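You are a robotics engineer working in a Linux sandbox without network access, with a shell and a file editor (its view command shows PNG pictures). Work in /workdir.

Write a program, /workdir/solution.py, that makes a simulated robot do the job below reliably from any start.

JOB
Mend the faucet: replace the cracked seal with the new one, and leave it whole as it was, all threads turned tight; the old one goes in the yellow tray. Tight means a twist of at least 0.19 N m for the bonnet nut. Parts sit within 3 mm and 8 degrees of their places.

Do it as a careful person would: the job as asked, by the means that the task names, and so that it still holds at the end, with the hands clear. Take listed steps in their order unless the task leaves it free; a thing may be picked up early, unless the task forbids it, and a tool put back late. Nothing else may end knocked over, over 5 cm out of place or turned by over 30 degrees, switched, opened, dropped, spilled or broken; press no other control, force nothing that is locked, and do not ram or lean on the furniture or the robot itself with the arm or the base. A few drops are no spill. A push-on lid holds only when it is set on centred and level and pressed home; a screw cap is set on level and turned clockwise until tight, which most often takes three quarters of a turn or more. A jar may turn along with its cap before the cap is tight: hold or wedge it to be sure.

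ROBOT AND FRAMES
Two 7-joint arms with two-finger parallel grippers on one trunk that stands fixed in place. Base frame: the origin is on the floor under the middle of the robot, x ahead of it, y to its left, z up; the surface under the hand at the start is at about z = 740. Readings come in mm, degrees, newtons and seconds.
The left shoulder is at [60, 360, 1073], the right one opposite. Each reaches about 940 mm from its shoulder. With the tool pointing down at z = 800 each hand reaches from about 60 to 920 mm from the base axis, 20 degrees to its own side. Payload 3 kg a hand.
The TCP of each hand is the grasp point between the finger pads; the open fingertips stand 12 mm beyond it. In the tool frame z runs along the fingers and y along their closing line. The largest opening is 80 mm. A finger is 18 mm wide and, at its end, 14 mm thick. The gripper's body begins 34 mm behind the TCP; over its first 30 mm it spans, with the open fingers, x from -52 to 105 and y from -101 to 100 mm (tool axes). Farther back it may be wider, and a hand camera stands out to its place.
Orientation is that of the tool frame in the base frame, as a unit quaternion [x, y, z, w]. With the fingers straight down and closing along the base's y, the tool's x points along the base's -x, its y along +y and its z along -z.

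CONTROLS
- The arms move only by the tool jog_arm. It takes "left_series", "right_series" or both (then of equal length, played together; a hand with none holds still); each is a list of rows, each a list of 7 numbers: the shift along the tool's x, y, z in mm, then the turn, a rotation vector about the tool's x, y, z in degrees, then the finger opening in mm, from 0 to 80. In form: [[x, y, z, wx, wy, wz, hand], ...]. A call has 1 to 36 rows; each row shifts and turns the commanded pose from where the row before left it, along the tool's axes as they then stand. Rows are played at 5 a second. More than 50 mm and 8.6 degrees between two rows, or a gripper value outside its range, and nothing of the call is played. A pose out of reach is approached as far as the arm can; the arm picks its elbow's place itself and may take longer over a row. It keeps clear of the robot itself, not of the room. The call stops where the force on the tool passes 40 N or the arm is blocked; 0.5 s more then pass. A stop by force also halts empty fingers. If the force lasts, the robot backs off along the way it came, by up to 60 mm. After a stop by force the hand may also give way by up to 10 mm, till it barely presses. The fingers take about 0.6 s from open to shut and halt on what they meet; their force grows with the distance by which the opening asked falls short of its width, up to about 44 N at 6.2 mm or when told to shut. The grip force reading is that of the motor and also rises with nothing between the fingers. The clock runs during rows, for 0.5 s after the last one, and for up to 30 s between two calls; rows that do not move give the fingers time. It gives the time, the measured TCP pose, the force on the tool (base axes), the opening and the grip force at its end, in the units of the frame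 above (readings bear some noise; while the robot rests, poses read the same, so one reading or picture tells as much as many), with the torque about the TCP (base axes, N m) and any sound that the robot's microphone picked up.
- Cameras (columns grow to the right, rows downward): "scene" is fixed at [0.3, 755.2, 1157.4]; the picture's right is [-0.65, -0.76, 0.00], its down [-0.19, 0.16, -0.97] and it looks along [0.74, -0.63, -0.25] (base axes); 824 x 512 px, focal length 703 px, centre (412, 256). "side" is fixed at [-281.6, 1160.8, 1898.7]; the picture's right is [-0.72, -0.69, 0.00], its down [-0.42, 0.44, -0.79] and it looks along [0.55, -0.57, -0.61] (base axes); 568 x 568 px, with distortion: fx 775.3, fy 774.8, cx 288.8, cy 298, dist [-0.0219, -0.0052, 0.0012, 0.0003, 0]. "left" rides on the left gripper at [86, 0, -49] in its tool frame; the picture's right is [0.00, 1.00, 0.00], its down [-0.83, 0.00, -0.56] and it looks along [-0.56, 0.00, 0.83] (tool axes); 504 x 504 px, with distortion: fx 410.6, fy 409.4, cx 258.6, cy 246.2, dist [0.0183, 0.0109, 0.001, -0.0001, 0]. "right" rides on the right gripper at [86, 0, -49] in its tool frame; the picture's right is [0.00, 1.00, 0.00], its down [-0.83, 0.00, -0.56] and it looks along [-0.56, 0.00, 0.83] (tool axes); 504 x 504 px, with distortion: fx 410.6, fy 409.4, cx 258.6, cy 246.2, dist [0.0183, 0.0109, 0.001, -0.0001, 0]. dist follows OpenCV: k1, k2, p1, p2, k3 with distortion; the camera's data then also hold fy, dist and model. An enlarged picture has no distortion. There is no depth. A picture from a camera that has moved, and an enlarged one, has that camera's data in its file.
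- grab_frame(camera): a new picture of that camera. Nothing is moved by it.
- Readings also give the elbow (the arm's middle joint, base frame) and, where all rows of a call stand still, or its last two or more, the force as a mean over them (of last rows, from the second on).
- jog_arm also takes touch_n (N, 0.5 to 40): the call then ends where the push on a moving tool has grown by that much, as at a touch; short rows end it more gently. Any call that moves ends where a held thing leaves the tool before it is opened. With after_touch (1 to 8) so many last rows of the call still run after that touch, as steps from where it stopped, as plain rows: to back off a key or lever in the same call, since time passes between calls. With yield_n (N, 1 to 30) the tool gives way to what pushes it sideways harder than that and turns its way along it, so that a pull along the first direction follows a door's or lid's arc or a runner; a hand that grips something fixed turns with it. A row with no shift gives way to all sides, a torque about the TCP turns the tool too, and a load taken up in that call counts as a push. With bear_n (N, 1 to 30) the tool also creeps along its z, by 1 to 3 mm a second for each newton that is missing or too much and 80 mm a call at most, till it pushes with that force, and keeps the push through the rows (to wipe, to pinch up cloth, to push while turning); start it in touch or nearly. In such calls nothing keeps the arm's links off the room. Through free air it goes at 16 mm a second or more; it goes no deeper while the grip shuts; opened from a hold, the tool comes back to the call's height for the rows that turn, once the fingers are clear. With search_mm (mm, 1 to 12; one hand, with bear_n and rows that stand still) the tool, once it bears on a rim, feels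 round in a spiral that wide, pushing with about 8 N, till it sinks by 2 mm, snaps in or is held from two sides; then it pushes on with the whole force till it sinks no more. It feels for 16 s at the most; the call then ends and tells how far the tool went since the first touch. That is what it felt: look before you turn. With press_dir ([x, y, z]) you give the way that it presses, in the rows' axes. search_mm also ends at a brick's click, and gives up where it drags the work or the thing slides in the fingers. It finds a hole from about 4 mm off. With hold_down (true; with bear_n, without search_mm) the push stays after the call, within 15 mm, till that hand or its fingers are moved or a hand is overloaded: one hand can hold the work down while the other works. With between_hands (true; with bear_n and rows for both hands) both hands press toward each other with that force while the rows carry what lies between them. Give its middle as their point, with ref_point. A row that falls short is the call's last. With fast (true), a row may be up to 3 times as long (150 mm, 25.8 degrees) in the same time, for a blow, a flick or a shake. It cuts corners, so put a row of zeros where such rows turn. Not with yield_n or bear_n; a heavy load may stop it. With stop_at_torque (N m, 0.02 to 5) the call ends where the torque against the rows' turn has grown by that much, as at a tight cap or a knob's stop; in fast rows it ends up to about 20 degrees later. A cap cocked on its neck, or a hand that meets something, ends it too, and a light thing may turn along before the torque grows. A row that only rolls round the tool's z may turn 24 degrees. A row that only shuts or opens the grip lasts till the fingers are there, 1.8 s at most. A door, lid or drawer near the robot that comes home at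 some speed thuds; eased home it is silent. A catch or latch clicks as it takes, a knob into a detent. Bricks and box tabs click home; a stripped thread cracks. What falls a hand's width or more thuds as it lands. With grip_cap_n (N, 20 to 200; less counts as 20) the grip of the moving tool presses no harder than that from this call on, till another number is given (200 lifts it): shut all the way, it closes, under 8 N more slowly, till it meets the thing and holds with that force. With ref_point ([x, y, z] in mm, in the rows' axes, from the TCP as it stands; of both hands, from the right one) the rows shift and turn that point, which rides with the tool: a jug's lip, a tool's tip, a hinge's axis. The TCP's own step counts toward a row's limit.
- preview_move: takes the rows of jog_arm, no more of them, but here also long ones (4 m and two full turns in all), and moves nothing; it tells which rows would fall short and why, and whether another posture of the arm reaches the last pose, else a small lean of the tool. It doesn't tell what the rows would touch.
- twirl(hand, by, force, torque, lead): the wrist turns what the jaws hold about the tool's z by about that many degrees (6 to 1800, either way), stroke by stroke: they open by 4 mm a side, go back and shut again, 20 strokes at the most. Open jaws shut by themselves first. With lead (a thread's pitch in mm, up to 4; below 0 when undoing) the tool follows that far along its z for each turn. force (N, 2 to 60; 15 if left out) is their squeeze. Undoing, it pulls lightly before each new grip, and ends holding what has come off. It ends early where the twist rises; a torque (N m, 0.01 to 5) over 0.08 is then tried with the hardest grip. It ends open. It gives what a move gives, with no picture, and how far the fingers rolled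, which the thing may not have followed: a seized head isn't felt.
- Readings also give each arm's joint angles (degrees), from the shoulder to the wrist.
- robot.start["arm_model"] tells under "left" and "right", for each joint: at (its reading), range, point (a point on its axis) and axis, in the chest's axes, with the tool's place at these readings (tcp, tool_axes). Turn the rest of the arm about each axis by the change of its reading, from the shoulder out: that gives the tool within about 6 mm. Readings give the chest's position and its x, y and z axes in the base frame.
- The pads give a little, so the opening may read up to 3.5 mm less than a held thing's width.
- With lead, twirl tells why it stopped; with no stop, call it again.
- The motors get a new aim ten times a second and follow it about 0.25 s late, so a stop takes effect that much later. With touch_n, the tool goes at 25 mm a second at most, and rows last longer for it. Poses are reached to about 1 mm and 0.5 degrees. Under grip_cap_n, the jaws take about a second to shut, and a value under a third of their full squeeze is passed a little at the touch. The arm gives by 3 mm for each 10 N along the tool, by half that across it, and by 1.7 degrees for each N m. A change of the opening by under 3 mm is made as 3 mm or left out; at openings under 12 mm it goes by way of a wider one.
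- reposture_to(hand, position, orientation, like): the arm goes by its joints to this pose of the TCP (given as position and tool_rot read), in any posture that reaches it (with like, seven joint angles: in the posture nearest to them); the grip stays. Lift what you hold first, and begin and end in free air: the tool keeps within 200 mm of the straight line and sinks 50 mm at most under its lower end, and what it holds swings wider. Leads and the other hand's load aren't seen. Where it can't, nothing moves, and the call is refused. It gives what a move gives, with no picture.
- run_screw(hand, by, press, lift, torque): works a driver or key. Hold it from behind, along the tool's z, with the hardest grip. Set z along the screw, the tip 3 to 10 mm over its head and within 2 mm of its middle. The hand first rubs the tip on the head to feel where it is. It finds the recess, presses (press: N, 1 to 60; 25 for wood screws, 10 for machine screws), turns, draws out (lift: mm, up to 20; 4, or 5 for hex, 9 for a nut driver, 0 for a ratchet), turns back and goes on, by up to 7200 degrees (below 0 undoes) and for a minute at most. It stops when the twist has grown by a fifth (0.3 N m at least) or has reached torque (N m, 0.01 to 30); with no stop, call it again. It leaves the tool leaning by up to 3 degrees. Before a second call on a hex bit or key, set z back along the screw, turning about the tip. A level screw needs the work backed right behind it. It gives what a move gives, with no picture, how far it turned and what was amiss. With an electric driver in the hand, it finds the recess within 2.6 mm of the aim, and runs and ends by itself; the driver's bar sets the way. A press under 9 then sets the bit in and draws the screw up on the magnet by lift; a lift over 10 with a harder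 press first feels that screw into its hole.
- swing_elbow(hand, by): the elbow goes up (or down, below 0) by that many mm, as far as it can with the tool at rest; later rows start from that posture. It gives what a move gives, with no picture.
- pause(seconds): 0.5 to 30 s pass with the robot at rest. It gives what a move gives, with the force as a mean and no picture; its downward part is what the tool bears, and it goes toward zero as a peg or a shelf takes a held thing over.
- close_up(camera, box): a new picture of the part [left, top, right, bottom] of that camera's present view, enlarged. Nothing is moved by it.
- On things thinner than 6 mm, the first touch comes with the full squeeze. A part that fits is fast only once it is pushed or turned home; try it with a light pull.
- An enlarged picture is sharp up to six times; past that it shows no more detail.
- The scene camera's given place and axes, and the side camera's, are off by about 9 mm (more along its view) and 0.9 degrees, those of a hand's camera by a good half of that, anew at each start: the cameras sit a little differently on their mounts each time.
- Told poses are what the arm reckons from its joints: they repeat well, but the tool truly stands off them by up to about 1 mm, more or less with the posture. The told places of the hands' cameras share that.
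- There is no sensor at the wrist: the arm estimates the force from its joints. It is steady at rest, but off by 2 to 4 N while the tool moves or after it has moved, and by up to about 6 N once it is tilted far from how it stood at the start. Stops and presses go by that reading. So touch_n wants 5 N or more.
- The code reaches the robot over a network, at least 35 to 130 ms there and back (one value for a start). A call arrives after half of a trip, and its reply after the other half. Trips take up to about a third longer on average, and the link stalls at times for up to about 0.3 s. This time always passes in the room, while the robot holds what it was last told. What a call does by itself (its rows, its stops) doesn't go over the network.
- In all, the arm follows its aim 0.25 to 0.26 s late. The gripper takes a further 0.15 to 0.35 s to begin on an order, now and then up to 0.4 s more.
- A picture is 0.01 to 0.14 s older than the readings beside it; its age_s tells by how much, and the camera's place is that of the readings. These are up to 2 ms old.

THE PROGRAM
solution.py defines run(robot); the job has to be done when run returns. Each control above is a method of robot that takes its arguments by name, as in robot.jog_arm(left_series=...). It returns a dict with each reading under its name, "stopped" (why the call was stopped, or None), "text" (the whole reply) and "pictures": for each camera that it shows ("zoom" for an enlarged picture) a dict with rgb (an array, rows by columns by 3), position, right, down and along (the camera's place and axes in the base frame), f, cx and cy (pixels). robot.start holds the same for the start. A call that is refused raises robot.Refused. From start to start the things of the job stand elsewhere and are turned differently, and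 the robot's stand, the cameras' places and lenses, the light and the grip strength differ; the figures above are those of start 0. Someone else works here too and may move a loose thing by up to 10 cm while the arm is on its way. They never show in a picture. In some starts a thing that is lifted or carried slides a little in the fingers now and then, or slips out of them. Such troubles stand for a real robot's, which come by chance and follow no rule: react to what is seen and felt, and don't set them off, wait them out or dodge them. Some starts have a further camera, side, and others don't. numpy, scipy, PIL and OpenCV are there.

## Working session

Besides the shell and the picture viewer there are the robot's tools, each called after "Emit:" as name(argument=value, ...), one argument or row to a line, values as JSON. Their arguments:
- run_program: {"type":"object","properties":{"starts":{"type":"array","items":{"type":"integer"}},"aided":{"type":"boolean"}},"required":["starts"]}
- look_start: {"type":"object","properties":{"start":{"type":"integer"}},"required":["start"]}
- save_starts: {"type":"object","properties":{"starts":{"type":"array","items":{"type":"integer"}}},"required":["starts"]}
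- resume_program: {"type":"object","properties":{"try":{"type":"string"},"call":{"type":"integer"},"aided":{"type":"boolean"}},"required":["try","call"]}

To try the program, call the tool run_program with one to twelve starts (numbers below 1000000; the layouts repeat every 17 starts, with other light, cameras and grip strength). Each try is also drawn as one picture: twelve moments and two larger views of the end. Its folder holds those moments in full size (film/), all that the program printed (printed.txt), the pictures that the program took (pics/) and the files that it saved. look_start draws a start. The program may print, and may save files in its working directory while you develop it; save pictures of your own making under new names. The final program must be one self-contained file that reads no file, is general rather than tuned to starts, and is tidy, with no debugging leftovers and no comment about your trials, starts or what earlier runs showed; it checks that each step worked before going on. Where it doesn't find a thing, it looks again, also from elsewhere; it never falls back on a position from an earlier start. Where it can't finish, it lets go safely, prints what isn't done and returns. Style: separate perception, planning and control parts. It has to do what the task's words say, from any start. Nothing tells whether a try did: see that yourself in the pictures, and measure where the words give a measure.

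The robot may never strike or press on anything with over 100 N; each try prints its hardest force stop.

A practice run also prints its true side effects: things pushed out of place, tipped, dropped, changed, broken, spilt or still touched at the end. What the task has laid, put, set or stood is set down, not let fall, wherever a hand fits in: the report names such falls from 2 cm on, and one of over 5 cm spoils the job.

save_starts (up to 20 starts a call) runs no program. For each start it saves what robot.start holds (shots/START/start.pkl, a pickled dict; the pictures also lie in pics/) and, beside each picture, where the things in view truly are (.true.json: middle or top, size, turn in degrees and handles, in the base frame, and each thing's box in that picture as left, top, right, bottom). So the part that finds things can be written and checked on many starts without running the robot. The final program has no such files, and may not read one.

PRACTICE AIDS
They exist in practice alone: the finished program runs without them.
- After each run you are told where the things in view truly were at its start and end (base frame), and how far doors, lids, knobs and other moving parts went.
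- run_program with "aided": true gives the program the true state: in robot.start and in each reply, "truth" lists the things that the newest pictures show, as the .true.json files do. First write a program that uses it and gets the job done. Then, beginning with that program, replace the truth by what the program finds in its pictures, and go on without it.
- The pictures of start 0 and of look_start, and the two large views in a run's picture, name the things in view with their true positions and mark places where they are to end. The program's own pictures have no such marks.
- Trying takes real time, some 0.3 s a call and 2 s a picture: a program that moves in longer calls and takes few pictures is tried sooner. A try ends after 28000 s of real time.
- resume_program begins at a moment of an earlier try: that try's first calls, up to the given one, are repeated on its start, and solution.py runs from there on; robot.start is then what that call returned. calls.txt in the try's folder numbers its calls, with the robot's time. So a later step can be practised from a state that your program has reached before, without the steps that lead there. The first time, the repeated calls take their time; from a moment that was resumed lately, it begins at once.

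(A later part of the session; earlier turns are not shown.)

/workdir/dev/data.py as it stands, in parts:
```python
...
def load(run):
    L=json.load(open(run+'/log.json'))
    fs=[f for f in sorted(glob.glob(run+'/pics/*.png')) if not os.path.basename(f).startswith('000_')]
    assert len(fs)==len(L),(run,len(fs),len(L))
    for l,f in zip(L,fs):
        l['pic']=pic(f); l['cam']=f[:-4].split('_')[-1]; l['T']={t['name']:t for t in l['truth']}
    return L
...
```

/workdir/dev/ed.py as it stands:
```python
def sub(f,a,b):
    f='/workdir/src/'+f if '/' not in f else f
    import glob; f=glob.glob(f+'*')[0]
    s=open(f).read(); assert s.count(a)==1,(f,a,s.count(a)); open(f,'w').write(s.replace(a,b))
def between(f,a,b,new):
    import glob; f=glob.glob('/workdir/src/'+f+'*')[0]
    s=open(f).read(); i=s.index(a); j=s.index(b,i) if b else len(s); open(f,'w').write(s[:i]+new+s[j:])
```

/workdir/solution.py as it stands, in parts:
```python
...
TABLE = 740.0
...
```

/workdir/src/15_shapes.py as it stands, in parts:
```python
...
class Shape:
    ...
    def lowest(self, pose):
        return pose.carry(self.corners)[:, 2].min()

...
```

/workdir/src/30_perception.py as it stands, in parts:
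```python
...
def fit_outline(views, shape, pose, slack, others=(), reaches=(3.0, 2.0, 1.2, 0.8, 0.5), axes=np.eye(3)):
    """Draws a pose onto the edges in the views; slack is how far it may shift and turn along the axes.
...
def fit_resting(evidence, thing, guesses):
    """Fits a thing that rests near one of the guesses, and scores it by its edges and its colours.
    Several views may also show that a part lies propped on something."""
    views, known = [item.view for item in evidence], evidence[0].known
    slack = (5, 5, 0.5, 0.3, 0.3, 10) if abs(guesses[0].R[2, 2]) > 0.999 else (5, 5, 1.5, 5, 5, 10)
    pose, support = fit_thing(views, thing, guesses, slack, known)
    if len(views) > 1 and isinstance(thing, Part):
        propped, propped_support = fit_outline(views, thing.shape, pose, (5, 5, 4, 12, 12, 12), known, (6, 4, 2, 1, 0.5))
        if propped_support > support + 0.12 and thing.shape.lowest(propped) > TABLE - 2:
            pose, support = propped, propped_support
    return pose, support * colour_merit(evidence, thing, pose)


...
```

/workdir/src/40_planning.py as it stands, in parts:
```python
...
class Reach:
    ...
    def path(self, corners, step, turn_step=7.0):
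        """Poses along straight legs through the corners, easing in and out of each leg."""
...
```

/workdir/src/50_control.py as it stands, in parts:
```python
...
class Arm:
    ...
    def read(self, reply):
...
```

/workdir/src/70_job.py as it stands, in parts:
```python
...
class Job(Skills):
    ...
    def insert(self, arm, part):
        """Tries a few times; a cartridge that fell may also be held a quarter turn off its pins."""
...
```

```bash
cd /workdir; ls runs/061_start11; cat runs/061_start11/*.txt | grep -v '^ *$' | tail -5 | cut -c1-300; grep -n -A28 'STEP discard' runs/061_start11/printed.txt | cut -c1-140 | head -70
```

```text
arm.json
calls.txt
film
film.png
log.json
pics
printed.txt
solution.py
state_032.pkl
state_050.pkl
state_071.pkl
state_104.pkl
state_119.pkl
state_146.pkl
state_165.pkl
state_184.pkl
state_186.pkl
state_209.pkl
state_231.pkl
state_252.pkl
STEP discard cracked seal c252 t747 cpu91
  254 trk tray s0.58 (837.7 -90.6 740.6) h-16 t0.5
  254 trk cracked seal s0.48 (873.5 -80.5 742.6) h6 t0.1
The faucet is mended.
END calls 256 t759 cpu92 elbow-359.2
58:STEP discard cracked seal c119 t368 cpu55
59-  121 stk cracked seal s0.87 (720.4 120.5 856.2) h90 t0.3 E(0.4 0.5 0.8) off(-0.1 -0.1 0.2)
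60-  123 feel l (0.1 0.4 35.8)>(0.1 0.1 0.1) h90 l0 w57.0
61-  125 feel l (0.1 0.2 -15.9)>(0.2 0.5 0.3) h90 l0 w33.8
62-  126 held cracked seal s0.82 (719.9 120.9 872.0) h90 t0.2 E(-0.1 0.9 -0.4) mv(-0.6 -0.0 -0.4)
63-INJECT cracked seal (90.3 -198.8 135.3) call 128
64-   128 heard: thud
65-Trying again: the part slipped out of the fingers
66-  136 id cracked seal s0.58 (873.8 -80.5 740.0) h5 t0.0 6s
67-  142 id cracked seal s0.57 (872.0 -80.6 742.7) h5 t0.1 8s
68-  146 trk tray s0.56 (837.3 -90.5 740.4) h-16 t0.4
69-  146 trk cracked seal s0.53 (873.1 -80.4 742.6) h5 t0.1
70-STEP put_on new seal c146 t437 cpu74
71-  148 trk new seal s0.69 (501.2 -30.2 739.9) h57 t0.0
72-  150 trk new seal s0.69 (501.1 -30.3 739.7) h57 t0.0
73-  152 feel l (-0.2 0.0 35.0)>(0.1 0.2 -0.5) h57 l0 w55.7
74-  154 feel l (0.0 0.2 -16.5)>(-0.2 0.3 -0.4) h57 l0 w33.1
75-  155 held new seal s0.84 (500.4 -30.0 755.5) h57 t0.1 mv(-0.4 0.2 -0.4)
76-  157 held new seal s0.83 (719.9 120.6 882.8) h90 t0.1 mv(-0.2 -0.0 -0.8)
77-  160 feel l (0.3 -0.2 23.4)>(0.0 0.1 2.9) h90 l0 w33.8
78-  165 stk new seal s0.90 (720.2 120.6 856.0) h89 t0.4 off(0.0 0.2 -0.0)
79-STEP put_on cartridge c165 t466 cpu77
80-  167 trk cartridge s0.64 (420.6 335.0 739.9) h93 t0.1
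81-  169 trk cartridge s0.59 (420.5 335.2 739.9) h94 t0.2
82-  171 feel l (-0.0 -0.4 34.6)>(-0.4 -0.4 -0.2) h94 l0 w55.9
83-  173 feel l (-0.4 -0.4 -16.1)>(-0.4 -0.3 -0.2) h94 l0 w33.8
84-  174 held cartridge s0.76 (420.3 335.3 755.9) h93 t0.3 mv(-0.2 0.0 0.0)
85-  176 held cartridge s0.79 (719.2 120.0 883.9) h90 t0.4 mv(-0.6 0.2 -0.1)
86-  179 feel l (-0.1 0.2 16.5)>(0.2 0.3 4.4) h91 l1 w33.8 touch
--
125:STEP discard cracked seal c252 t747 cpu91
126-  254 trk tray s0.58 (837.7 -90.6 740.6) h-16 t0.5
127-  254 trk cracked seal s0.48 (873.5 -80.5 742.6) h6 t0.1
128-The faucet is mended.
129-END calls 256 t759 cpu92 elbow-359.2
130-                                                                                                                                        
```

```bash
cd /workdir; python3 - <<'EOF'
import sys; sys.path.insert(0,'dev')
from ed import *
sub('30_','''        propped, propped_support = fit_outline(views, thing.shape, pose, (5, 5, 4, 12, 12, 12), known, (6, 4, 2, 1, 0.5))
        if propped_support > support + 0.12 and thing.shape.lowest(propped) > TABLE - 2:
            pose, support = propped, propped_support''','''        propped, more = fit_outline(views, thing.shape, pose, (5, 5, 4, 12, 12, 12), known, (6, 4, 2, 1, 0.5))
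        if more > support + 0.12 and thing.shape.lowest(propped) > TABLE - 2:
            pose, support = propped, more''')
EOF
sed -n '/STEP take_off nut/,/nowhere/p' runs/061_start9/printed.txt | cut -c1-150 | head -60
```

```text
STEP take_off nut c62 t131 cpu38
  64 stk nut s0.85 (669.4 18.4 843.6) h105 t0.1 E(-0.6 -1.6 0.1) off(-0.3 -0.6 -0.4)
  66 feel l (-0.4 0.4 35.3)>(0.2 0.5 -0.9) h105 l0 w70.3
   67 twirl -1800 dz 4.0 None gap 70.4 75s
   68 twirl -1224 dz 2.0 None gap 70.3 63s
   69 twirl -744 dz 2.2 the force on the tool passed its limit at 43 N (the readings are from after the stop); the commanded pose is now the measured 
   70 twirl -216 dz -0.7 the jaws are shut, and hold nothing gap 0.0 2s
   71 twirl -384 dz 0.0 the jaws are shut, and hold nothing gap 0.0 2s
  73 feel l (0.0 0.0 0.0)>(0.0 0.0 0.0) h238 l1 w0.0
Trying again: the fingers did not close on the nut
  80 stk nut s0.84 (669.1 18.7 849.8) h95 t0.1 E(-0.9 -1.3 0.3) off(-0.0 -0.4 5.8)
  82 stk nut s0.80 (668.7 18.5 850.3) h-115 t0.1 E(-1.2 -1.6 0.8) off(-0.2 -0.0 6.3)
  84 feel l (-0.3 -0.3 35.2)>(0.7 0.1 0.1) h95 l0 w70.0
   85 twirl -336 dz 4.9 it has come off its thread and is still held gap 46.2 9s
  87 feel l (0.0 0.0 -16.1)>(0.1 0.2 0.5) h275 l0 w46.2
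  88 held nut s0.75 (669.1 19.6 871.2) h-85 t0.7 E(-0.9 -0.0 -0.3) mv(-0.5 -0.5 -0.6)
INJECT nut (-23.7 -19.1 203.7) call 90
Trying again: the part slipped out of the fingers
  100 stk nut s0.00 (668.4 16.8 846.1) h86 t2.9 E(186.1 154.4 115.5) tilt90 off(-1.9 0.3 2.1)
  102 id nut s0.47 (510.6 -109.5 760.8) h-141 t86.1 E(4.8 4.5 -0.0) tilt90 4s
  106 id nut s0.61 (457.8 -158.5 765.4) h-173 t90.7 E(-1.0 0.2 2.0) 8s
STEP take_off cartridge c106 t368 cpu55
  108 stk cartridge s0.00 (669.1 21.9 861.6) h45 t4.8 E(206.8 186.1 139.0) tilt91 off(3.2 -0.4 -3.4)
Trying again: the cartridge is not where it should be
  112 stk cartridge s0.00 (669.1 19.0 856.6) h46 t3.2 E(207.3 184.1 134.0) tilt91 off(0.3 -0.4 -8.4)
  112 stk cartridge s0.00 (666.9 21.1 861.3) h93 t7.6 E(208.5 185.2 138.5) tilt91 off(2.4 1.8 -3.7)
  114 id cartridge s0.00 none
  114 id cartridge s0.00 none
  118 id cartridge s0.00 none
  118 id cartridge s0.00 none
  122 id cartridge s0.00 none
  122 id cartridge s0.00 none
  124 id cartridge s0.00 none
  124 id cartridge s0.00 none
  126 id cartridge s0.00 none
  126 id cartridge s0.00 none
  128 id cartridge s0.00 none
  128 id cartridge s0.00 none
  130 id cartridge s0.00 none
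  130 id cartridge s0.00 none
  132 id cartridge s0.00 none
  132 id cartridge s0.00 none
  134 id cartridge s0.00 none
  134 id cartridge s0.00 none
  136 id cartridge s0.00 none
  136 id cartridge s0.00 none
  138 id cartridge s0.00 none
  138 id cartridge s0.00 none
  140 id cartridge s0.00 none
  140 id cartridge s0.00 none
  144 id cartridge s0.00 none
  144 id cartridge s0.00 none
  146 id cartridge s0.00 none
  146 id cartridge s0.00 none
  150 id cartridge s0.00 none
  150 id cartridge s0.00 none
  152 id cartridge s0.00 none
  152 id cartridge s0.00 none
  154 id cartridge s0.00 none
  154 id cartridge s0.00 none
```

View /workdir/runs/061_start9/film.png

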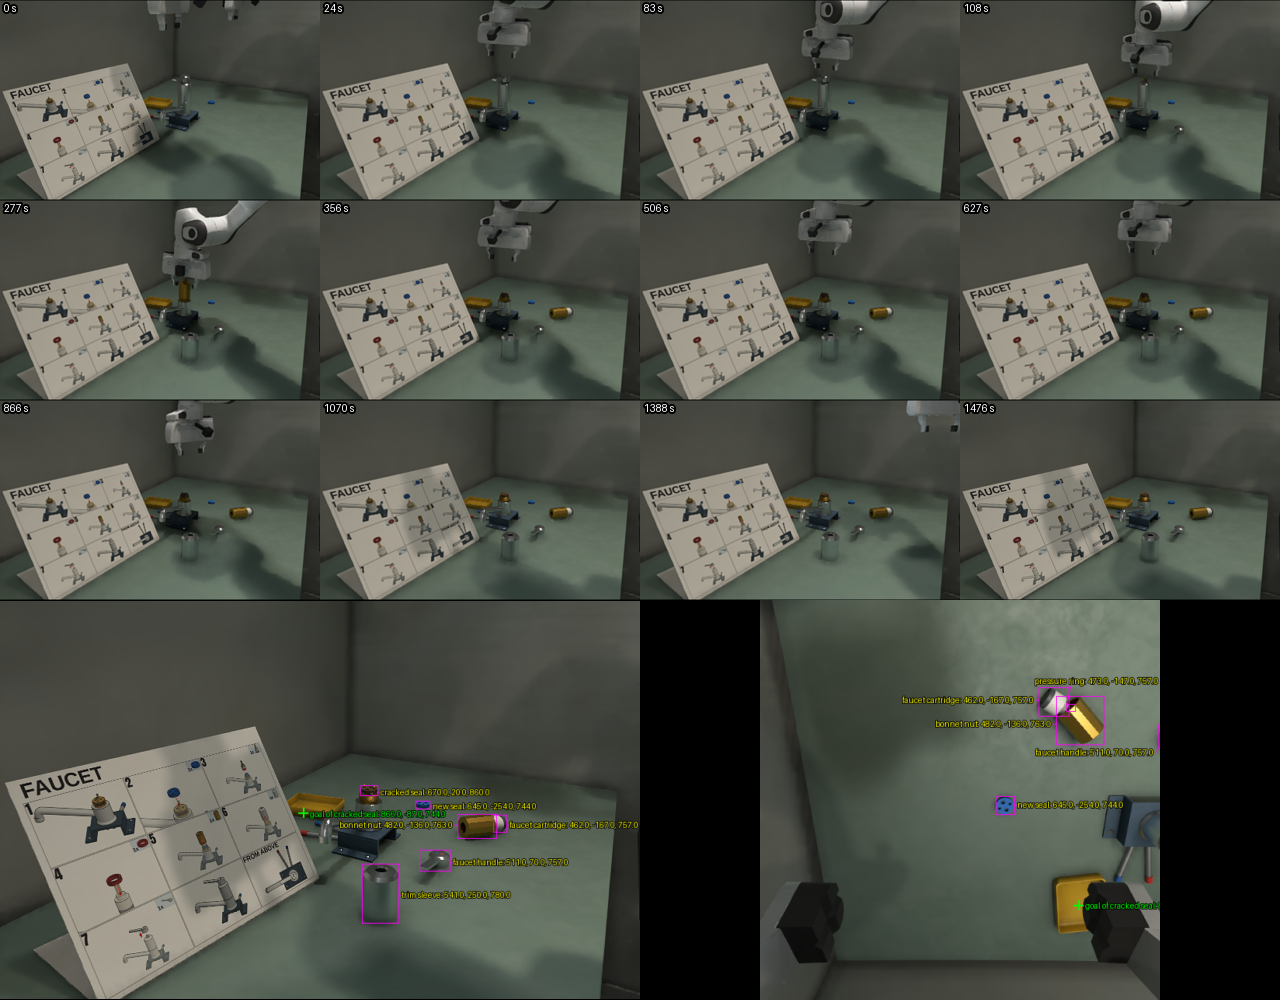

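```bash
cd /workdir; for d in runs/05[5-9]* runs/06*; do echo -n "$(basename $d): "; grep 'twirl' $d/printed.txt | sed -E 's/^ *[0-9]+ twirl //; s/it has come off its thread and is still held/OFF/; s/the twist.*asked for[^g]*/TIGHT /; s/the force on the tool passed its limit at ([0-9]+) N.*/FORCE\1/' | cut -c1-40 | tr '\n' '|'; echo; done | cut -c1-230; grep -n -i twirl runs/061_start9/calls.txt | cut -c1-400 | head
```

```text
055_start4: 
056_start8: 
057_start8: 1800 dz -4.3 None gap 70.4 67s|1800 dz -1.1 TIGHT gap 70.6 48s|
058_start10: -1800 dz 4.4 None gap 70.2 75s|-936 dz 2.0 None gap 70.2 63s|-456 dz 5.3 None gap 70.2 57s|1800 dz -3.9 None gap 70.2 67s|1800 dz -1.0 TIGHT gap 70.5 50s|
058_start11: -1800 dz 3.8 None gap 70.4 65s|-1008 dz 4.2 None gap 70.4 64s|-456 dz 4.7 OFF gap 46.2 24s|1800 dz -5.8 None gap 70.4 68s|1800 dz -1.3 TIGHT gap 69.9 50s|
058_start14: -1800 dz 3.1 None gap 70.3 64s|-1200 dz 2.9 None gap 70.3 66s|-504 dz 5.1 OFF gap 46.2 19s|1800 dz -4.1 None gap 70.3 68s|1800 dz -0.4 TIGHT gap 70.6 50s|
058_start25: -1800 dz 2.5 None gap 70.4 75s|-1320 dz 7.2 OFF gap 46.2 62s|1800 dz -3.1 None gap 70.4 67s|1800 dz -1.1 TIGHT gap 70.4 48s|
059_start12: -1800 dz 3.5 None gap 70.3 63s|-1080 dz 2.9 None gap 70.3 64s|-384 dz 2.5 None gap 70.3 50s|-720 dz 5.2 OFF gap 46.3 9s|
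059_start13: -1800 dz 3.7 None gap 70.3 75s|-960 dz 6.9 OFF gap 46.4 61s|1800 dz -4.3 None gap 70.3 66s|1800 dz -2.0 TIGHT gap 70.1 49s|
059_start2: -1800 dz 4.3 None gap 70.2 75s|-1152 dz 7.0 OFF gap 46.3 60s|1800 dz -4.7 None gap 70.5 67s|1800 dz -0.8 TIGHT gap 70.2 49s|
059_start3: -1752 dz 2.6 None gap 70.2 62s|-1128 dz 2.3 None gap 70.2 63s|-576 dz 5.8 OFF gap 46.4 18s|
059_start4: -1800 dz 2.7 None gap 70.2 63s|-1368 dz 3.0 None gap 70.2 64s|-648 dz 5.0 OFF gap 46.2 19s|
059_start9: -1728 dz 3.8 None gap 70.2 75s|-816 dz 7.0 OFF gap 46.3 60s|1800 dz -4.7 None gap 70.4 67s|1800 dz -0.5 TIGHT gap 70.6 56s|
060_start11: -1800 dz 3.8 None gap 70.4 63s|-936 dz 3.4 None gap 70.4 66s|-120 dz 1.3 None gap 70.4 31s|1800 dz -5.8 None gap 70.4 68s|1800 dz -1.2 TIGHT gap 70.4 52s|
060_start12: -1800 dz 3.2 None gap 70.3 63s|-1104 dz 3.7 None gap 70.3 65s|-216 dz 0.9 None gap 70.3 36s|1800 dz -5.2 None gap 70.3 68s|1800 dz -1.9 TIGHT gap 70.2 50s|
060_start15: -1800 dz 4.7 None gap 70.3 75s|-840 dz 7.5 OFF gap 46.4 46s|-528 dz 6.8 None gap 70.7 48s|-432 dz 4.6 None gap 70.7 47s|-768 dz 4.9 OFF gap 46.4 9s|1800 dz -4.3 None gap 70.3 67s|1800 dz -1.0 TIGHT gap 70.7 50s|
060_start16: -1776 dz 4.9 None gap 70.3 75s|-600 dz 3.1 None gap 70.3 64s|
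060_start2: -1800 dz 4.2 None gap 70.2 74s|-1128 dz 3.0 None gap 70.5 64s|-408 dz 4.9 OFF gap 46.3 18s|1800 dz -4.7 None gap 70.5 67s|1800 dz -1.3 TIGHT gap 69.9 49s|
060_start3: -1728 dz 3.9 None gap 70.2 76s|-792 dz 3.3 None gap 70.2 64s|1800 dz -3.5 None gap 70.2 66s|1800 dz -0.9 TIGHT gap 70.5 50s|
060_start4: -1800 dz 3.5 None gap 70.2 63s|-1200 dz 2.4 None gap 70.2 64s|-624 dz 5.5 OFF gap 46.2 18s|1800 dz -3.8 None gap 70.2 67s|1800 dz -0.5 TIGHT gap 70.4 51s|
060_start7: -1800 dz 3.5 None gap 70.3 64s|-1128 dz 2.5 None gap 70.3 65s|-528 dz 5.3 OFF gap 46.2 19s|
061_start11: -1800 dz 3.7 None gap 70.4 63s|-960 dz 4.0 None gap 70.4 64s|-720 dz 5.2 OFF gap 46.2 9s|1800 dz -6.0 None gap 70.4 68s|1800 dz -1.1 FORCE44|1800 dz 0.1 FORCE45|1800 dz -0.9 TIGHT gap 69.7 58s|
061_start13: -1800 dz 3.8 None gap 70.3 75s|-1104 dz 7.1 OFF gap 46.4 60s|
061_start14: -1800 dz 3.0 None gap 70.3 63s|-1296 dz 3.5 None gap 70.3 64s|-456 dz 5.0 OFF gap 46.2 34s|-504 dz 4.8 None gap 70.1 48s|
061_start15: 
061_start3: -1800 dz 3.6 None gap 70.5 75s|-1200 dz 2.5 None gap 70.5 63s|-600 dz 5.5 OFF gap 46.4 18s|-576 dz 5.9 None gap 69.9 62s|1800 dz -3.5 None gap 70.5 67s|1800 dz -0.7 TIGHT gap 70.2 57s|
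061_start4: -1776 dz 2.1 None gap 70.2 62s|-1272 dz 3.0 None gap 70.2 66s|-552 dz 4.4 OFF gap 46.2 18s|-480 dz 5.9 None gap 70.2 48s|-408 dz 2.0 None gap 69.6 48s|1800 dz -3.8 None gap 70.2 66s|1800 dz -2.1 TIGHT gap 70.2 48s|
061_start8: -1800 dz 4.7 None gap 70.4 75s|-936 dz 3.3 None gap 70.4 64s|-144 dz 1.7 None gap 70.2 37s|-528 dz 9.8 OFF gap 46.3 32s|1800 dz -3.6 None gap 70.4 67s|1800 dz -2.0 TIGHT gap 70.0 49s|
061_start9: -1800 dz 4.0 None gap 70.4 75s|-1224 dz 2.0 None gap 70.3 63s|-744 dz 2.2 FORCE43|-216 dz -0.7 the jaws are shut, and hold|-384 dz 0.0 the jaws are shut, and hold |-336 dz 4.9 OFF gap 46.2 9s|
67:67 213.7 s twirl
68:68 277.1 s twirl
69:69 301.0 s twirl
70:70 303.0 s twirl
71:71 305.1 s twirl
85:85 332.5 s twirl
```

```bash
cd /workdir; cat > dev/armat.py <<'EOF'
import json,sys,numpy as np
from scipy.spatial.transform import Rotation
L=json.load(open(f'/workdir/runs/{sys.argv[1]}/arm.json')); a,b=int(sys.argv[2]),int(sys.argv[3]); s=sys.argv[4] if len(sys.argv)>4 else 'left'
for r in L:
    if a<=r['call']<=b:
        R=Rotation.from_quat(r[s+'_tool_rot']).as_matrix()
        print(r['call'],np.round(r[s+'_position'],1),'h%.0f'%np.degrees(np.arctan2(R[1,0],R[0,0])),'z',np.round(R[:,2],3),np.round(r[s+'_joint angles']).astype(int),np.round(r[s+'_elbow']).astype(int))
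EOF
python3 dev/armat.py 061_start9 64 73; grep -A1 '^   69 twirl' runs/061_start9/printed.txt | cut -c1-400; echo; grep -B3 -A3 'twirl 1800' runs/061_start11/printed.txt | cut -c1-330; python3 dev/armat.py 061_start11 196 206
```

```text
65 [669.1  18.8 937.9] h105 z [ 0.001  0.002 -1.   ] [ 19  34  12  90  -8  57 -41] [ 286  262 1288]
66 [669.7  18.9 901.7] h105 z [ 0.001  0.002 -1.   ] [ 20  38  12  90  -9  53 -41] [ 296  258 1275]
67 [669.3  18.9 905.7] h-85 z [-0.013  0.001 -1.   ] [ 40  38 -14  90  11  55 118] [ 268  209 1274]
68 [669.6  19.2 907.7] h-94 z [-0.    -0.008 -1.   ] [ 38  37 -11  91   9  53 110] [ 269  216 1278]
69 [650.7  -7.4 909.9] h-123 z [-0.004 -0.014 -1.   ] [36 36 -5 92  5 53 86] [ 267  219 1282]
70 [650.1  -7.1 909.2] h-122 z [-0.005 -0.012 -1.   ] [36 36 -5 92  5 53 87] [ 267  219 1282]
71 [650.1  -7.1 909.2] h-122 z [-0.005 -0.012 -1.   ] [36 36 -5 92  5 53 87] [ 267  219 1282]
72 [650.1  -7.1 909.2] h-122 z [-0.005 -0.012 -1.   ] [36 36 -5 92  5 53 87] [ 267  219 1282]
73 [650.1  -7.1 909.2] h-122 z [-0.005 -0.012 -1.   ] [36 36 -5 92  5 53 87] [ 267  219 1282]
   69 twirl -744 dz 2.2 the force on the tool passed its limit at 43 N (the readings are from after the stop); the commanded pose is now the measured one gap 0.0 24s
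   70 twirl -216 dz -0.7 the jaws are shut, and hold nothing gap 0.0 2s

  195 held nut s0.79 (569.9 334.3 756.0) h-83 t0.3 mv(-0.6 -0.3 0.9)
  197 held nut s0.78 (720.8 119.1 948.1) h-90 t0.3 mv(0.2 -0.1 0.4)
  200 feel l (0.3 0.1 99.6)>(0.0 0.3 11.0) h90 l1 w46.5 touch
   201 twirl 1800 dz -6.0 None gap 70.4 68s
   202 twirl 1800 dz -1.1 the force on the tool passed its limit at 44 N (the readings are from after the stop); the commanded pose is now the measured one gap 61.2 20s
   203 twirl 1800 dz 0.1 the force on the tool passed its limit at 45 N (the readings are from after the stop); the commanded pose is now the measured one gap 61.4 4s
   204 twirl 1800 dz -0.9 the twist at the wrist rose to the torque asked for gap 69.7 58s
  209 stk nut s0.81 (720.4 120.5 843.7) h91 t0.1 off(-0.1 0.0 -0.3)
STEP put_on sleeve c209 t680 cpu84
  211 trk sleeve s0.64 (461.1 190.6 739.2) h85 t0.1
196 [ 721.2  118.5 1006. ] h90 z [-0.003  0.006 -1.   ] [  1  34  25  84 -15  66 -62] [ 296  321 1295]
198 [ 720.8  119.7 1001.6] h90 z [ 0.001  0.013 -1.   ] [  1  33  25  84 -15  66 -62] [ 296  321 1296]
199 [721.  119.7 997.5] h90 z [ 0.001  0.013 -1.   ] [  1  34  24  84 -15  65 -61] [ 297  321 1294]
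200 [720.7 119.9 908.9] h90 z [ 0.003  0.014 -1.   ] [  2  39  22  88 -18  56 -60] [ 318  319 1269]
201 [720.4 120.6 902.9] h-50 z [-0.003  0.008 -1.   ] [ -12   46   41   88  -34   60 -192] [ 336  362 1248]
202 [727.7 122.  901.8] h-81 z [-0.003 -0.    -1.   ] [ -30   86   91   82  -87   92 -209] [ 375  445 1094]
203 [727.8 122.  901.9] h-81 z [ 0. -0. -1.] [ -30   86   91   82  -86   91 -209] [ 374  445 1096]
204 [721.2 120.6 901. ] h-158 z [ 0.004  0.001 -1.   ] [  1  40  23  89 -18  54  52] [ 321  322 1266]
205 [721.2 120.6 900.9] h-158 z [ 0.004  0.001 -1.   ] [  1  40  23  89 -18  54  52] [ 321  322 1266]
206 [721.2 120.6 900.9] h-158 z [ 0.004  0.001 -1.   ] [  1  40  23  89 -18  54  52] [ 321  322 1266]
```

```bash
cd /workdir; python3 - <<'EOF'
import json,glob,re,pickle,numpy as np
s=pickle.load(open(sorted(glob.glob('runs/061_start11/state*'))[0],'rb'))['start']
print(np.round(s['arm_model']['left']['range']).tolist())
for d in sorted(glob.glob('runs/05[89]*')+glob.glob('runs/06*')):
    L={r['call']:r for r in json.load(open(d+'/arm.json'))}
    out=[]
    for m in re.finditer(r'^ +(\d+) twirl (-?\d+) dz (\S+) (\S+ \S+)',open(d+'/printed.txt').read(),re.M):
        c=int(m[1]); 
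        prev=max(k for k in L if k<c)
        j0,j1=L[prev]['left_joint angles'],L[c]['left_joint angles']
        out.append(f"{m[2]}:{j0[6]:.0f}>{j1[6]:.0f}({j1[2]:.0f})")
    print(d[5:],' '.join(out))
EOF
```

```text
[[-164.0, 164.0], [-99.0, 99.0], [-164.0, 164.0], [6.0, 174.0], [-164.0, 164.0], [-33.0, 179.0], [-209.0, 119.0]]
058_start10 -1800:-31>117(-10) -936:117>116(-11) -456:116>40(1) 1800:-58>-196(44) 1800:-196>-32(14)
058_start11 -1800:-43>112(-10) -1008:112>111(-13) -456:-58>109(-17) 1800:-63>-193(40) 1800:-193>-19(8)
058_start14 -1800:-41>119(-18) -1200:119>119(-21) -504:119>119(-21) 1800:-69>-200(41) 1800:-200>-14(8)
058_start25 -1800:-38>98(-7) -1320:98>106(-11) 1800:-56>-199(42) 1800:-199>-12(8)
059_start12 -1800:-36>100(-5) -1080:100>100(-9) -384:100>-46(17) -720:-46>102(-11)
059_start13 -1800:-36>118(-11) -960:118>118(-12) 1800:-90>-197(131) 1800:-197>-40(111)
059_start2 -1800:-42>111(-10) -1152:111>111(-13) 1800:-64>-193(40) 1800:-193>-13(7)
059_start3 -1752:-38>117(-9) -1128:117>117(-11) -576:117>117(-12)
059_start4 -1800:-30>119(-12) -1368:119>119(-16) -648:119>110(-13)
059_start9 -1728:-33>119(-14) -816:119>112(-12) 1800:-50>-192(44) 1800:-192>51(-2)
060_start11 -1800:-49>109(-14) -936:109>110(-14) -120:110>54(-3) 1800:-48>-201(45) 1800:-201>-35(12)
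060_start12 -1800:-40>99(-9) -1104:99>109(-12) -216:109>-25(13) 1800:-91>-156(18) 1800:-156>-9(1)
060_start15 -1800:-49>119(-18) -840:119>119(-22) -528:-77>86(-22) -432:-72>-4(-3) -768:-69>118(-26) 1800:-60>-199(45) 1800:-199>-36(14)
060_start16 -1776:-45>116(-14) -600:116>6(8)
060_start2 -1800:-50>110(-16) -1128:110>110(-14) -408:110>101(-13) 1800:-63>-193(40) 1800:-193>-20(8)
060_start3 -1728:-49>114(-16) -792:114>116(-13) 1800:-56>-195(44) 1800:-195>-31(14)
060_start4 -1800:-40>118(-13) -1200:118>119(-14) -624:119>119(-15) 1800:-63>-194(40) 1800:-194>-27(11)
060_start7 -1800:-40>113(-15) -1128:113>105(-10) -528:105>105(-10)
061_start11 -1800:-49>109(-14) -960:109>111(-14) -720:-58>109(-19) 1800:-60>-192(41) 1800:-192>-209(91) 1800:-209>-209(91) 1800:-209>52(23)
061_start13 -1800:-44>116(-13) -1104:116>116(-13)
061_start14 -1800:-49>119(-22) -1296:119>119(-21) -456:119>119(-21) -504:-56>86(-21)
061_start15 
061_start3 -1800:-42>116(-12) -1200:116>117(-12) -600:117>116(-12) -576:-54>-19(10) 1800:-51>-193(46) 1800:-193>48(-0)
061_start4 -1776:-40>119(-13) -1272:119>111(-11) -552:111>111(-11) -480:-59>55(-3) -408:-56>-12(9) 1800:-57>-194(42) 1800:-194>-7(8)
061_start8 -1800:-44>103(-12) -936:103>104(-12) -144:104>72(-6) -528:-62>105(-15) 1800:-57>-199(42) 1800:-199>-11(7)
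061_start9 -1800:-41>118(-14) -1224:118>110(-11) -744:110>86(-5) -216:86>87(-5) -384:87>87(-5) -336:-50>117(-17)
```

```bash
cd /workdir; python3 - <<'EOF'
import glob,re,os
for d in sorted(glob.glob('runs/0[3-6]*')):
    t=open(d+'/printed.txt').read()
    if 'STEP survey' not in t: continue
    step='';ev=[]
    for l in t.split('\n'):
        if l.startswith('STEP'): step=' '.join(l.split()[1:-3]); 
        if 'left the tool' in l and 'STOPPED' in l: ev.append(step+'@'+l.split()[1])
    print(d[5:], 'INJ' if 'INJECT' in t else '', 'OK' if 'is mended' in t else 'FAIL', ev)
EOF
```

```text
037_start0  FAIL []
038_start2  FAIL []
038_start3  FAIL []
039_start1  FAIL []
040_start1  FAIL []
041_start1  FAIL []
041_start3  OK []
047_start0  FAIL ['take_off sleeve@54']
047_start13  FAIL []
047_start16  FAIL []
047_start7  FAIL []
048_start0  OK ['put_on cartridge@201', 'put_on handle@308']
048_start13  OK []
048_start16  OK []
048_start7  FAIL ['discard cracked seal@101']
049_start12  OK []
049_start15  OK []
049_start5  OK ['discard cracked seal@101', 'discard cracked seal@135', 'put_on new seal@178', 'put_on new seal@271']
049_start6  FAIL ['put_on sleeve@231']
049_start7  OK ['put_on cartridge@178']
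049_start9  OK []
054_start2  OK []
054_start4  OK []
054_start5  OK ['put_on nut@249', 'put_on handle@336']
054_start6  OK []
054_start8  FAIL ['discard cracked seal@100']
054_start9  OK []
055_start4  FAIL []
058_start10  FAIL ['take_off handle@32']
058_start11  OK []
058_start14  OK []
058_start25  OK []
059_start12 INJ FAIL []
059_start13 INJ OK []
059_start2 INJ FAIL []
059_start3 INJ FAIL []
059_start4 INJ FAIL []
059_start9 INJ OK []
060_start11 INJ OK []
060_start12 INJ OK ['take_off sleeve@87', 'put_on sleeve@333']
060_start15 INJ OK []
060_start16 INJ FAIL []
060_start2 INJ OK []
060_start3 INJ FAIL []
060_start4 INJ OK ['put_on new seal@168']
060_start7 INJ FAIL []
061_start11 INJ OK []
061_start13 INJ FAIL []
061_start14 INJ FAIL []
061_start15 INJ FAIL []
061_start3 INJ OK []
061_start4 INJ OK ['put_on new seal@457']
061_start8 INJ OK ['discard cracked seal@129', 'put_on sleeve@304']
061_start9 INJ FAIL []
```

```bash
cd /workdir; sed -n '/STEP take_off cartridge/,$p' runs/061_start13/printed.txt | cut -c1-140 | head -64
```

```text
STEP take_off cartridge c90 t327 cpu68
  92 stk cartridge s0.84 (669.7 69.2 864.6) h90 t0.4 E(-0.3 -1.0 0.1) off(-0.2 0.0 -0.4)
  94 feel l (0.0 0.7 35.1)>(0.2 0.1 -0.6) h90 l0 w56.8
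  96 feel l (0.2 0.1 -16.6)>(-0.3 0.4 -0.5) h90 l0 w34.0
  97 held cartridge s0.81 (669.2 69.4 881.2) h90 t0.1 E(-0.7 -0.7 -0.3) mv(0.1 -0.2 0.5)
INJECT cartridge (-39.2 38.8 140.3) call 98
   98 heard: thud
Trying again: the part slipped out of the fingers
  108 stk cartridge s0.00 (669.3 70.8 859.9) h62 t5.0 off(1.4 0.4 -5.1)
  108 stk cartridge s0.00 (669.0 70.9 860.1) h54 t5.9 off(1.5 0.7 -4.9)
  110 id cartridge s0.00 none
  110 id cartridge s0.00 none
  114 id cartridge s0.00 none
  114 id cartridge s0.00 none
  118 id cartridge s0.41 (434.3 316.3 758.4) h110 t91.8 E(0.2 0.3 -0.7)
  118 id cartridge s0.66 (434.3 316.3 758.3) h81 t91.6 E(0.2 0.3 -0.7)
  122 id cartridge s0.40 (434.0 315.7 757.7) h-168 t91.1 E(-0.1 -0.4 -0.9) 4s
  122 id cartridge s0.65 (434.1 315.7 758.0) h-171 t90.9 E(-0.0 -0.4 -0.5) 4s
STEP discard cracked seal c122 t387 cpu86
  124 stk cracked seal s0.86 (669.8 69.4 856.0) h90 t0.3 E(-0.2 -0.6 0.6) off(-0.1 -0.1 0.0)
  126 feel l (0.2 -0.6 34.3)>(0.4 -0.4 -1.3) h90 l0 w55.7
  128 feel l (0.4 -0.5 -17.3)>(0.1 -0.3 -0.7) h90 l0 w33.6
  129 held cracked seal s0.84 (669.9 69.5 872.7) h90 t0.1 E(-0.1 -0.5 0.3) mv(0.4 -0.0 0.1)
  132 held cracked seal s0.86 (599.9 -130.6 764.2) h90 t0.4 E(-0.1 -1.5 -0.2) mv(-0.7 -0.0 -1.7)
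  134 feel l (0.3 0.4 14.0)>(0.3 0.5 13.2) h90 l0 w33.6 touch
Trying again: something is under the cracked seal
  136 held cracked seal s0.82 (600.2 -129.4 749.1) h90 t0.2 E(-0.8 -0.5 0.7) mv(0.5 0.0 1.7)
  138 feel l (-0.3 0.1 31.5)>(0.5 -0.4 9.7) h90 l0 w33.2 touch
  143 id cracked seal s0.38 (599.6 -129.6 756.2) h68 t87.1 E(-2.5 1.4 7.4) tilt18 5s
  147 id cracked seal s0.70 (596.4 -129.7 745.4) h90 t17.8 E(-0.2 -0.7 0.8) 10s
  149 trk cracked seal s0.74 (596.6 -129.8 744.7) h90 t17.5 E(-0.1 -0.7 0.1)
  151 trk cracked seal s0.72 (596.8 -130.0 744.7) h90 t17.5 E(0.1 -1.0 0.1)
  153 feel l (-0.4 0.9 34.5)>(-0.4 0.8 -0.7) h150 l0 w56.0
  155 feel l (-0.2 0.8 -16.1)>(-0.3 1.0 -0.1) h150 l0 w33.1
  156 held cracked seal s0.86 (597.7 -128.7 760.3) h90 t17.2 E(0.0 -0.7 -0.4) mv(0.7 1.2 -1.0)
  158 held cracked seal s0.87 (600.2 -129.9 765.8) h90 t0.3 E(1.2 -1.8 -0.6) mv(-0.2 -0.4 -0.5)
  160 feel l (-0.6 -0.0 14.7)>(-0.4 1.1 8.3) h150 l17 w33.1 touch
  164 trk cracked seal s0.11 (598.0 -127.7 740.3) h133 t0.0 E(-1.0 -0.7 -4.1) tilt17
Trying again: the cracked seal is not where it should be
  166 id cracked seal s0.41 (600.8 -130.1 740.1) h-75 t0.0 E(1.8 -3.1 -4.3) tilt17 5s
  170 id cracked seal s0.71 (596.9 -127.7 745.1) h-84 t16.8 E(-0.7 -0.6 0.5) 11s
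  172 trk cracked seal s0.74 (597.2 -127.9 744.8) h96 t16.4 E(-0.5 -0.9 0.2)
  174 trk cracked seal s0.73 (597.2 -128.0 744.6) h96 t16.5 E(-0.5 -1.0 0.0)
  176 feel l (-0.1 -0.2 35.3)>(-0.3 -0.0 -0.2) h150 l0 w56.0
  178 feel l (-0.2 -0.0 -16.1)>(-0.3 -0.1 0.3) h150 l0 w33.1
  179 held cracked seal s0.84 (597.5 -127.6 761.0) h95 t16.5 E(-0.2 -0.5 -0.5) mv(0.4 0.5 -0.1)
  181 held cracked seal s0.83 (600.3 -130.2 766.7) h96 t0.2 E(0.3 -0.2 0.3) mv(-0.1 -0.2 -0.4)
  183 feel l (-0.1 -0.0 14.4)>(-0.1 0.1 8.6) h150 l16 w33.1 touch
  187 trk cracked seal s0.55 (599.8 -129.0 740.0) h99 t0.0 E(-0.2 -0.0 0.6)
  191 trk cracked seal s0.77 (599.4 -128.5 740.1) h99 t0.1 E(-0.6 0.5 0.7)
  193 trk cracked seal s0.78 (599.5 -128.6 740.0) h99 t0.1 E(-0.5 0.4 0.6)
  195 feel r (-0.1 0.2 35.3)>(0.1 -0.4 7.0) h99 l0 w56.0 touch
Trying again: the fingers touched something on their way to the cracked seal
  199 trk cracked seal s0.72 (599.6 -128.9 740.0) h99 t0.1 E(-0.4 0.1 0.6)
  201 trk new seal s0.69 (724.7 -50.3 740.6) h-106 t0.0 E(-0.3 -0.3 1.2)
  203 trk sleeve s0.73 (510.9 -8.9 739.8) h96 t0.2 E(-0.2 -0.8 -0.1)
  207 trk cracked seal s0.79 (599.7 -128.6 740.1) h99 t0.0 E(-0.3 0.4 0.7)
  209 trk cracked seal s0.79 (599.5 -128.7 740.1) h99 t0.0 E(-0.5 0.3 0.7)
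  211 feel r (-0.0 -0.3 35.2)>(0.6 -0.0 6.9) h279 l0 w56.0 touch
Trying again: the fingers touched something on their way to the cracked seal
  215 trk cracked seal s0.72 (599.2 -128.9 740.0) h99 t0.1 E(-0.8 0.1 0.6)
  217 trk new seal s0.70 (724.6 -50.5 740.6) h-106 t0.0 E(-0.4 -0.5 1.2)
  219 trk sleeve s0.72 (511.1 -9.0 739.7) h100 t0.3 E(-0.1 -0.9 -0.2)
  223 trk cracked seal s0.75 (599.5 -128.6 739.9) h99 t0.0 E(-0.5 0.4 0.5)
```

View /workdir/runs/061_start13/film.png

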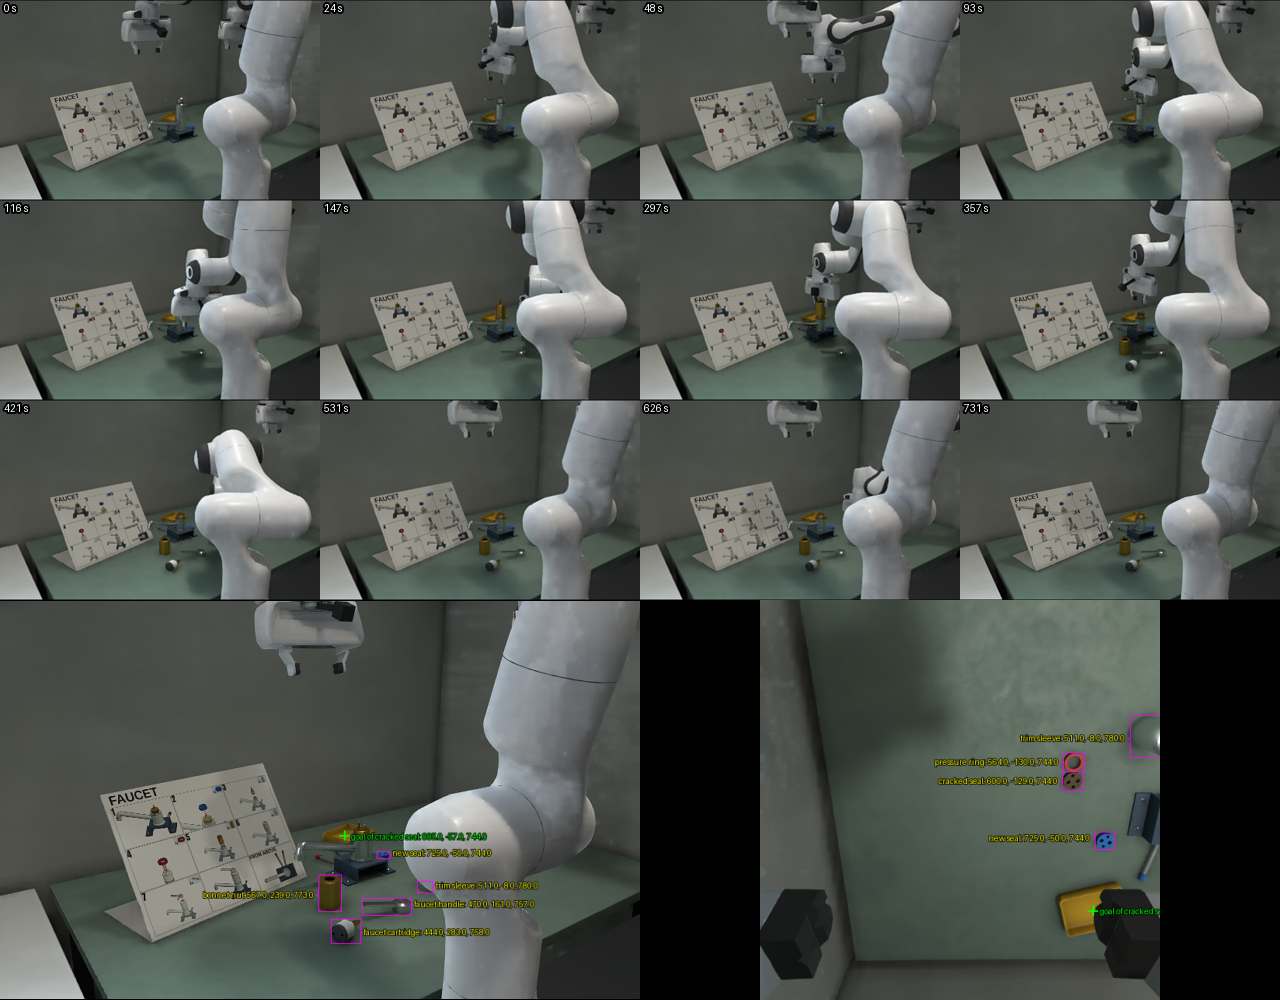

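```bash
cd /workdir; sed -n '/STEP put_on cartridge/,$p' runs/061_start14/printed.txt | cut -c1-200 | head -34; python3 dev/armat.py 061_start14 244 281 | cut -c1-130
```

```text
STEP put_on cartridge c225 t643 cpu113
  227 trk cartridge s0.48 (587.9 223.2 757.7) h81 t91.0 E(0.9 -0.5 0.1)
  229 trk cartridge s0.53 (587.7 223.3 757.7) h81 t91.0 E(0.7 -0.3 0.1)
  231 feel l (-3.0 0.5 35.2)>(0.1 -0.3 0.0) h171 l5 w55.9
  233 feel l (0.1 -0.3 -15.9)>(0.6 -0.6 -0.3) h171 l5 w33.6
  234 held cartridge s0.80 (588.1 222.4 773.7) h81 t90.7 E(0.2 0.1 0.3) mv(-0.1 -0.7 0.3)
  237 held cartridge s0.82 (506.4 -40.0 782.7) h82 t90.5 E(0.6 -0.1 0.4) mv(-0.0 -0.1 0.2)
  239 feel l (-0.6 0.4 14.8)>(0.2 -0.3 5.2) h171 l6 w33.6 touch
  243 trk cartridge s0.42 (506.6 -39.9 757.3) h81 t91.1 E(0.7 -0.6 -0.3)
  245 trk cartridge s0.29 (504.9 -39.7 758.1) h81 t92.2 E(-1.1 -0.5 -0.2)
  247 trk cartridge s0.27 (504.7 -39.6 757.9) h81 t92.1 E(-1.3 -0.4 -0.4)
  249 feel l (11.4 -2.4 32.5)>(-0.5 -0.5 0.2) h-10 l20 w57.5
  251 feel l (-0.4 -0.5 -15.7)>(-0.2 -0.7 0.6) h-10 l20 w33.6
  252 held cartridge s0.81 (504.9 -40.3 772.8) h80 t89.4 E(-1.1 -0.3 0.1) mv(-0.1 -0.4 -1.5)
   STOPPED 253 stopped in row 24 (left hand): the arm was blocked (forearm on something outside); the commanded pose is now the measured one
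Trying again: the left arm met something on its way
Trying again: it found no way there; nothing moved
Trying again: it found no way there; nothing moved
Trying again: it found no way there; nothing moved
Trying again: it found no way there; nothing moved
Trying again: it found no way there; nothing moved
Trying again: it found no way there; nothing moved
Trying again: it found no way there; nothing moved
Trying again: it found no way there; nothing moved
Stopped: it found no way there; nothing moved. Not done: put on the cartridge, put on the ring, put on the nut, put on the sleeve, put on the handle, see that the cracked seal is still in the tray.
  273 held cartridge s0.67 (491.4 311.6 1080.8) h-58 t83.8 E(1.1 -1.0 0.5) mv(0.8 -1.0 1.2)
   STOPPED 275 stopped in row 3 (left hand): the arm was blocked (forearm on something outside); the commanded pose is now the measured one
   STOPPED 276 stopped in row 3 (left hand): the arm was blocked (forearm on something outside); the commanded pose is now the measured one
  276 feel l (0.0 0.0 80.4)>(0.0 0.0 80.4) h-27 l70 w33.6 touch
END calls 281 t764 cpu134 elbow-364.1
                                                                                                                                                                                                        
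244 [559.1 -48.  798.8] h-9 z [-0.339  0.055 -0.939] [   8   56   38   85  -23   67 -140] [ 349  271 1197]
246 [558.  -48.8 799.3] h-10 z [-0.341  0.058 -0.938] [   8   56   38   85  -24   68 -140] [ 348  270 1197]
248 [553.5 -48.4 789. ] h-10 z [-0.341  0.058 -0.938] [   8   56   38   86  -24   66 -140] [ 350  270 1195]
249 [541.6 -46.5 756.7] h-10 z [-0.341  0.058 -0.938] [   8   58   37   88  -25   62 -139] [ 353  269 1183]
250 [541.7 -46.5 756.8] h-10 z [-0.341  0.058 -0.938] [   8   58   37   88  -25   62 -139] [ 353  269 1183]
251 [541.9 -46.7 773.1] h-10 z [-0.341  0.058 -0.938] [   7   56   38   89  -24   64 -139] [ 351  271 1193]
253 [419.4 285.4 824.1] h-53 z [ 0.532 -0.771 -0.35 ] [ -99   84   46  143 -145  -10 -161] [  71  686 1051]
254 [ 440.8  302.1 1012.6] h-154 z [ 0.531 -0.771 -0.351] [-104   46   73  154 -114  -29   91] [  78  614 1277]
255 [ 442.2  302.2 1031.6] h-143 z [ 0.545 -0.765 -0.342] [-106   41   77  155 -110  -32  118] [  74  595 1299]
256 [ 443.2  302.  1035.2] h-143 z [ 0.545 -0.765 -0.342] [-107   40   77  154 -110  -33  119] [  75  592 1302]
257 [ 443.   301.3 1038.5] h-143 z [ 0.551 -0.761 -0.343] [-108   40   79  155 -109  -33  119] [  71  590 1304]
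258 [ 443.9  301.7 1041.7] h-143 z [ 0.555 -0.761 -0.335] [-108   40   79  155 -109  -33  119] [  71  590 1304]
259 [ 444.6  300.1 1045.9] h-142 z [ 0.561 -0.754 -0.341] [-109   40   81  155 -108  -32  119] [  68  587 1307]
260 [ 446.   300.8 1047.5] h-143 z [ 0.563 -0.757 -0.333] [-109   40   81  155 -108  -33  119] [  68  588 1307]
261 [ 445.2  299.9 1051.4] h-142 z [ 0.563 -0.756 -0.334] [-110   39   82  155 -108  -33  119] [  65  585 1310]
262 [ 447.4  300.  1053.9] h-142 z [ 0.573 -0.752 -0.326] [-110   40   82  155 -107  -32  118] [  64  587 1308]
263 [ 446.5  299.1 1058. ] h-142 z [ 0.572 -0.753 -0.325] [-111   40   84  155 -107  -33  119] [  62  584 1311]
264 [ 448.7  299.8 1060.6] h-141 z [ 0.581 -0.745 -0.329] [-112   39   85  155 -106  -32  119] [  60  582 1313]
265 [ 448.3  299.  1064.1] h-141 z [ 0.583 -0.746 -0.321] [-112   40   85  156 -106  -32  119] [  58  582 1312]
266 [ 450.1  299.7 1066.7] h-142 z [ 0.582 -0.747 -0.321] [-112   39   86  155 -106  -33  120] [  59  580 1315]
267 [ 449.6  298.4 1069.8] h-141 z [ 0.592 -0.743 -0.313] [-113   40   87  156 -105  -32  119] [  54  582 1312]
268 [ 451.8  299.7 1072.3] h-141 z [ 0.59  -0.743 -0.316] [-113   39   87  155 -105  -33  120] [  56  579 1315]
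269 [ 451.3  298.3 1076.4] h-140 z [ 0.602 -0.736 -0.31 ] [-114   39   88  156 -103  -33  118] [  51  578 1316]
270 [ 454.9  300.9 1080.2] h-140 z [ 0.61  -0.733 -0.301] [-115   40   89  156 -103  -32  118] [  51  579 1315]
271 [ 455.6  299.9 1083.6] h-140 z [ 0.61  -0.733 -0.301] [-115   39   90  156 -103  -33  119] [  50  576 1318]
272 [ 455.5  299.8 1083.9] h-140 z [ 0.61  -0.733 -0.301] [-115   39   90  156 -103  -33  119] [  50  576 1318]
274 [423.  287.1 839. ] h10 z [ 0.595 -0.725 -0.347] [-104   86   49  146 -152   -5 -121] [  43  684 1039]
275 [421.2 286.7 832.4] h0 z [ 0.598 -0.722 -0.348] [-104   87   49  145 -157   -5 -125] [  44  684 1035]
276 [421.2 286.7 832.4] h0 z [ 0.598 -0.721 -0.349] [-104   87   49  145 -157   -5 -125] [  43  684 1035]
277 [421.2 286.7 832.4] h0 z [ 0.598 -0.721 -0.349] [-104   87   49  145 -157   -5 -125] [  43  684 1035]
278 [421.8 287.3 832.3] h0 z [ 0.598 -0.721 -0.349] [-104   87   49  145 -157   -5 -125] [  43  684 1035]
279 [395.1 319.3 848.7] h0 z [ 0.598 -0.721 -0.349] [-109   80   49  148 -156  -11 -125] [  15  684 1078]
280 [ 437.9  325.3 1097.4] h-0 z [ 0.597 -0.721 -0.351] [-119   53  100  146 -146  -25  -82] [  10  613 1273]
281 [ 479.7  329.9 1248.1] h-180 z [-0.238  0.002 -0.971] [  0 -15   3 107   1 102   3] [  58  355 1400]
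```

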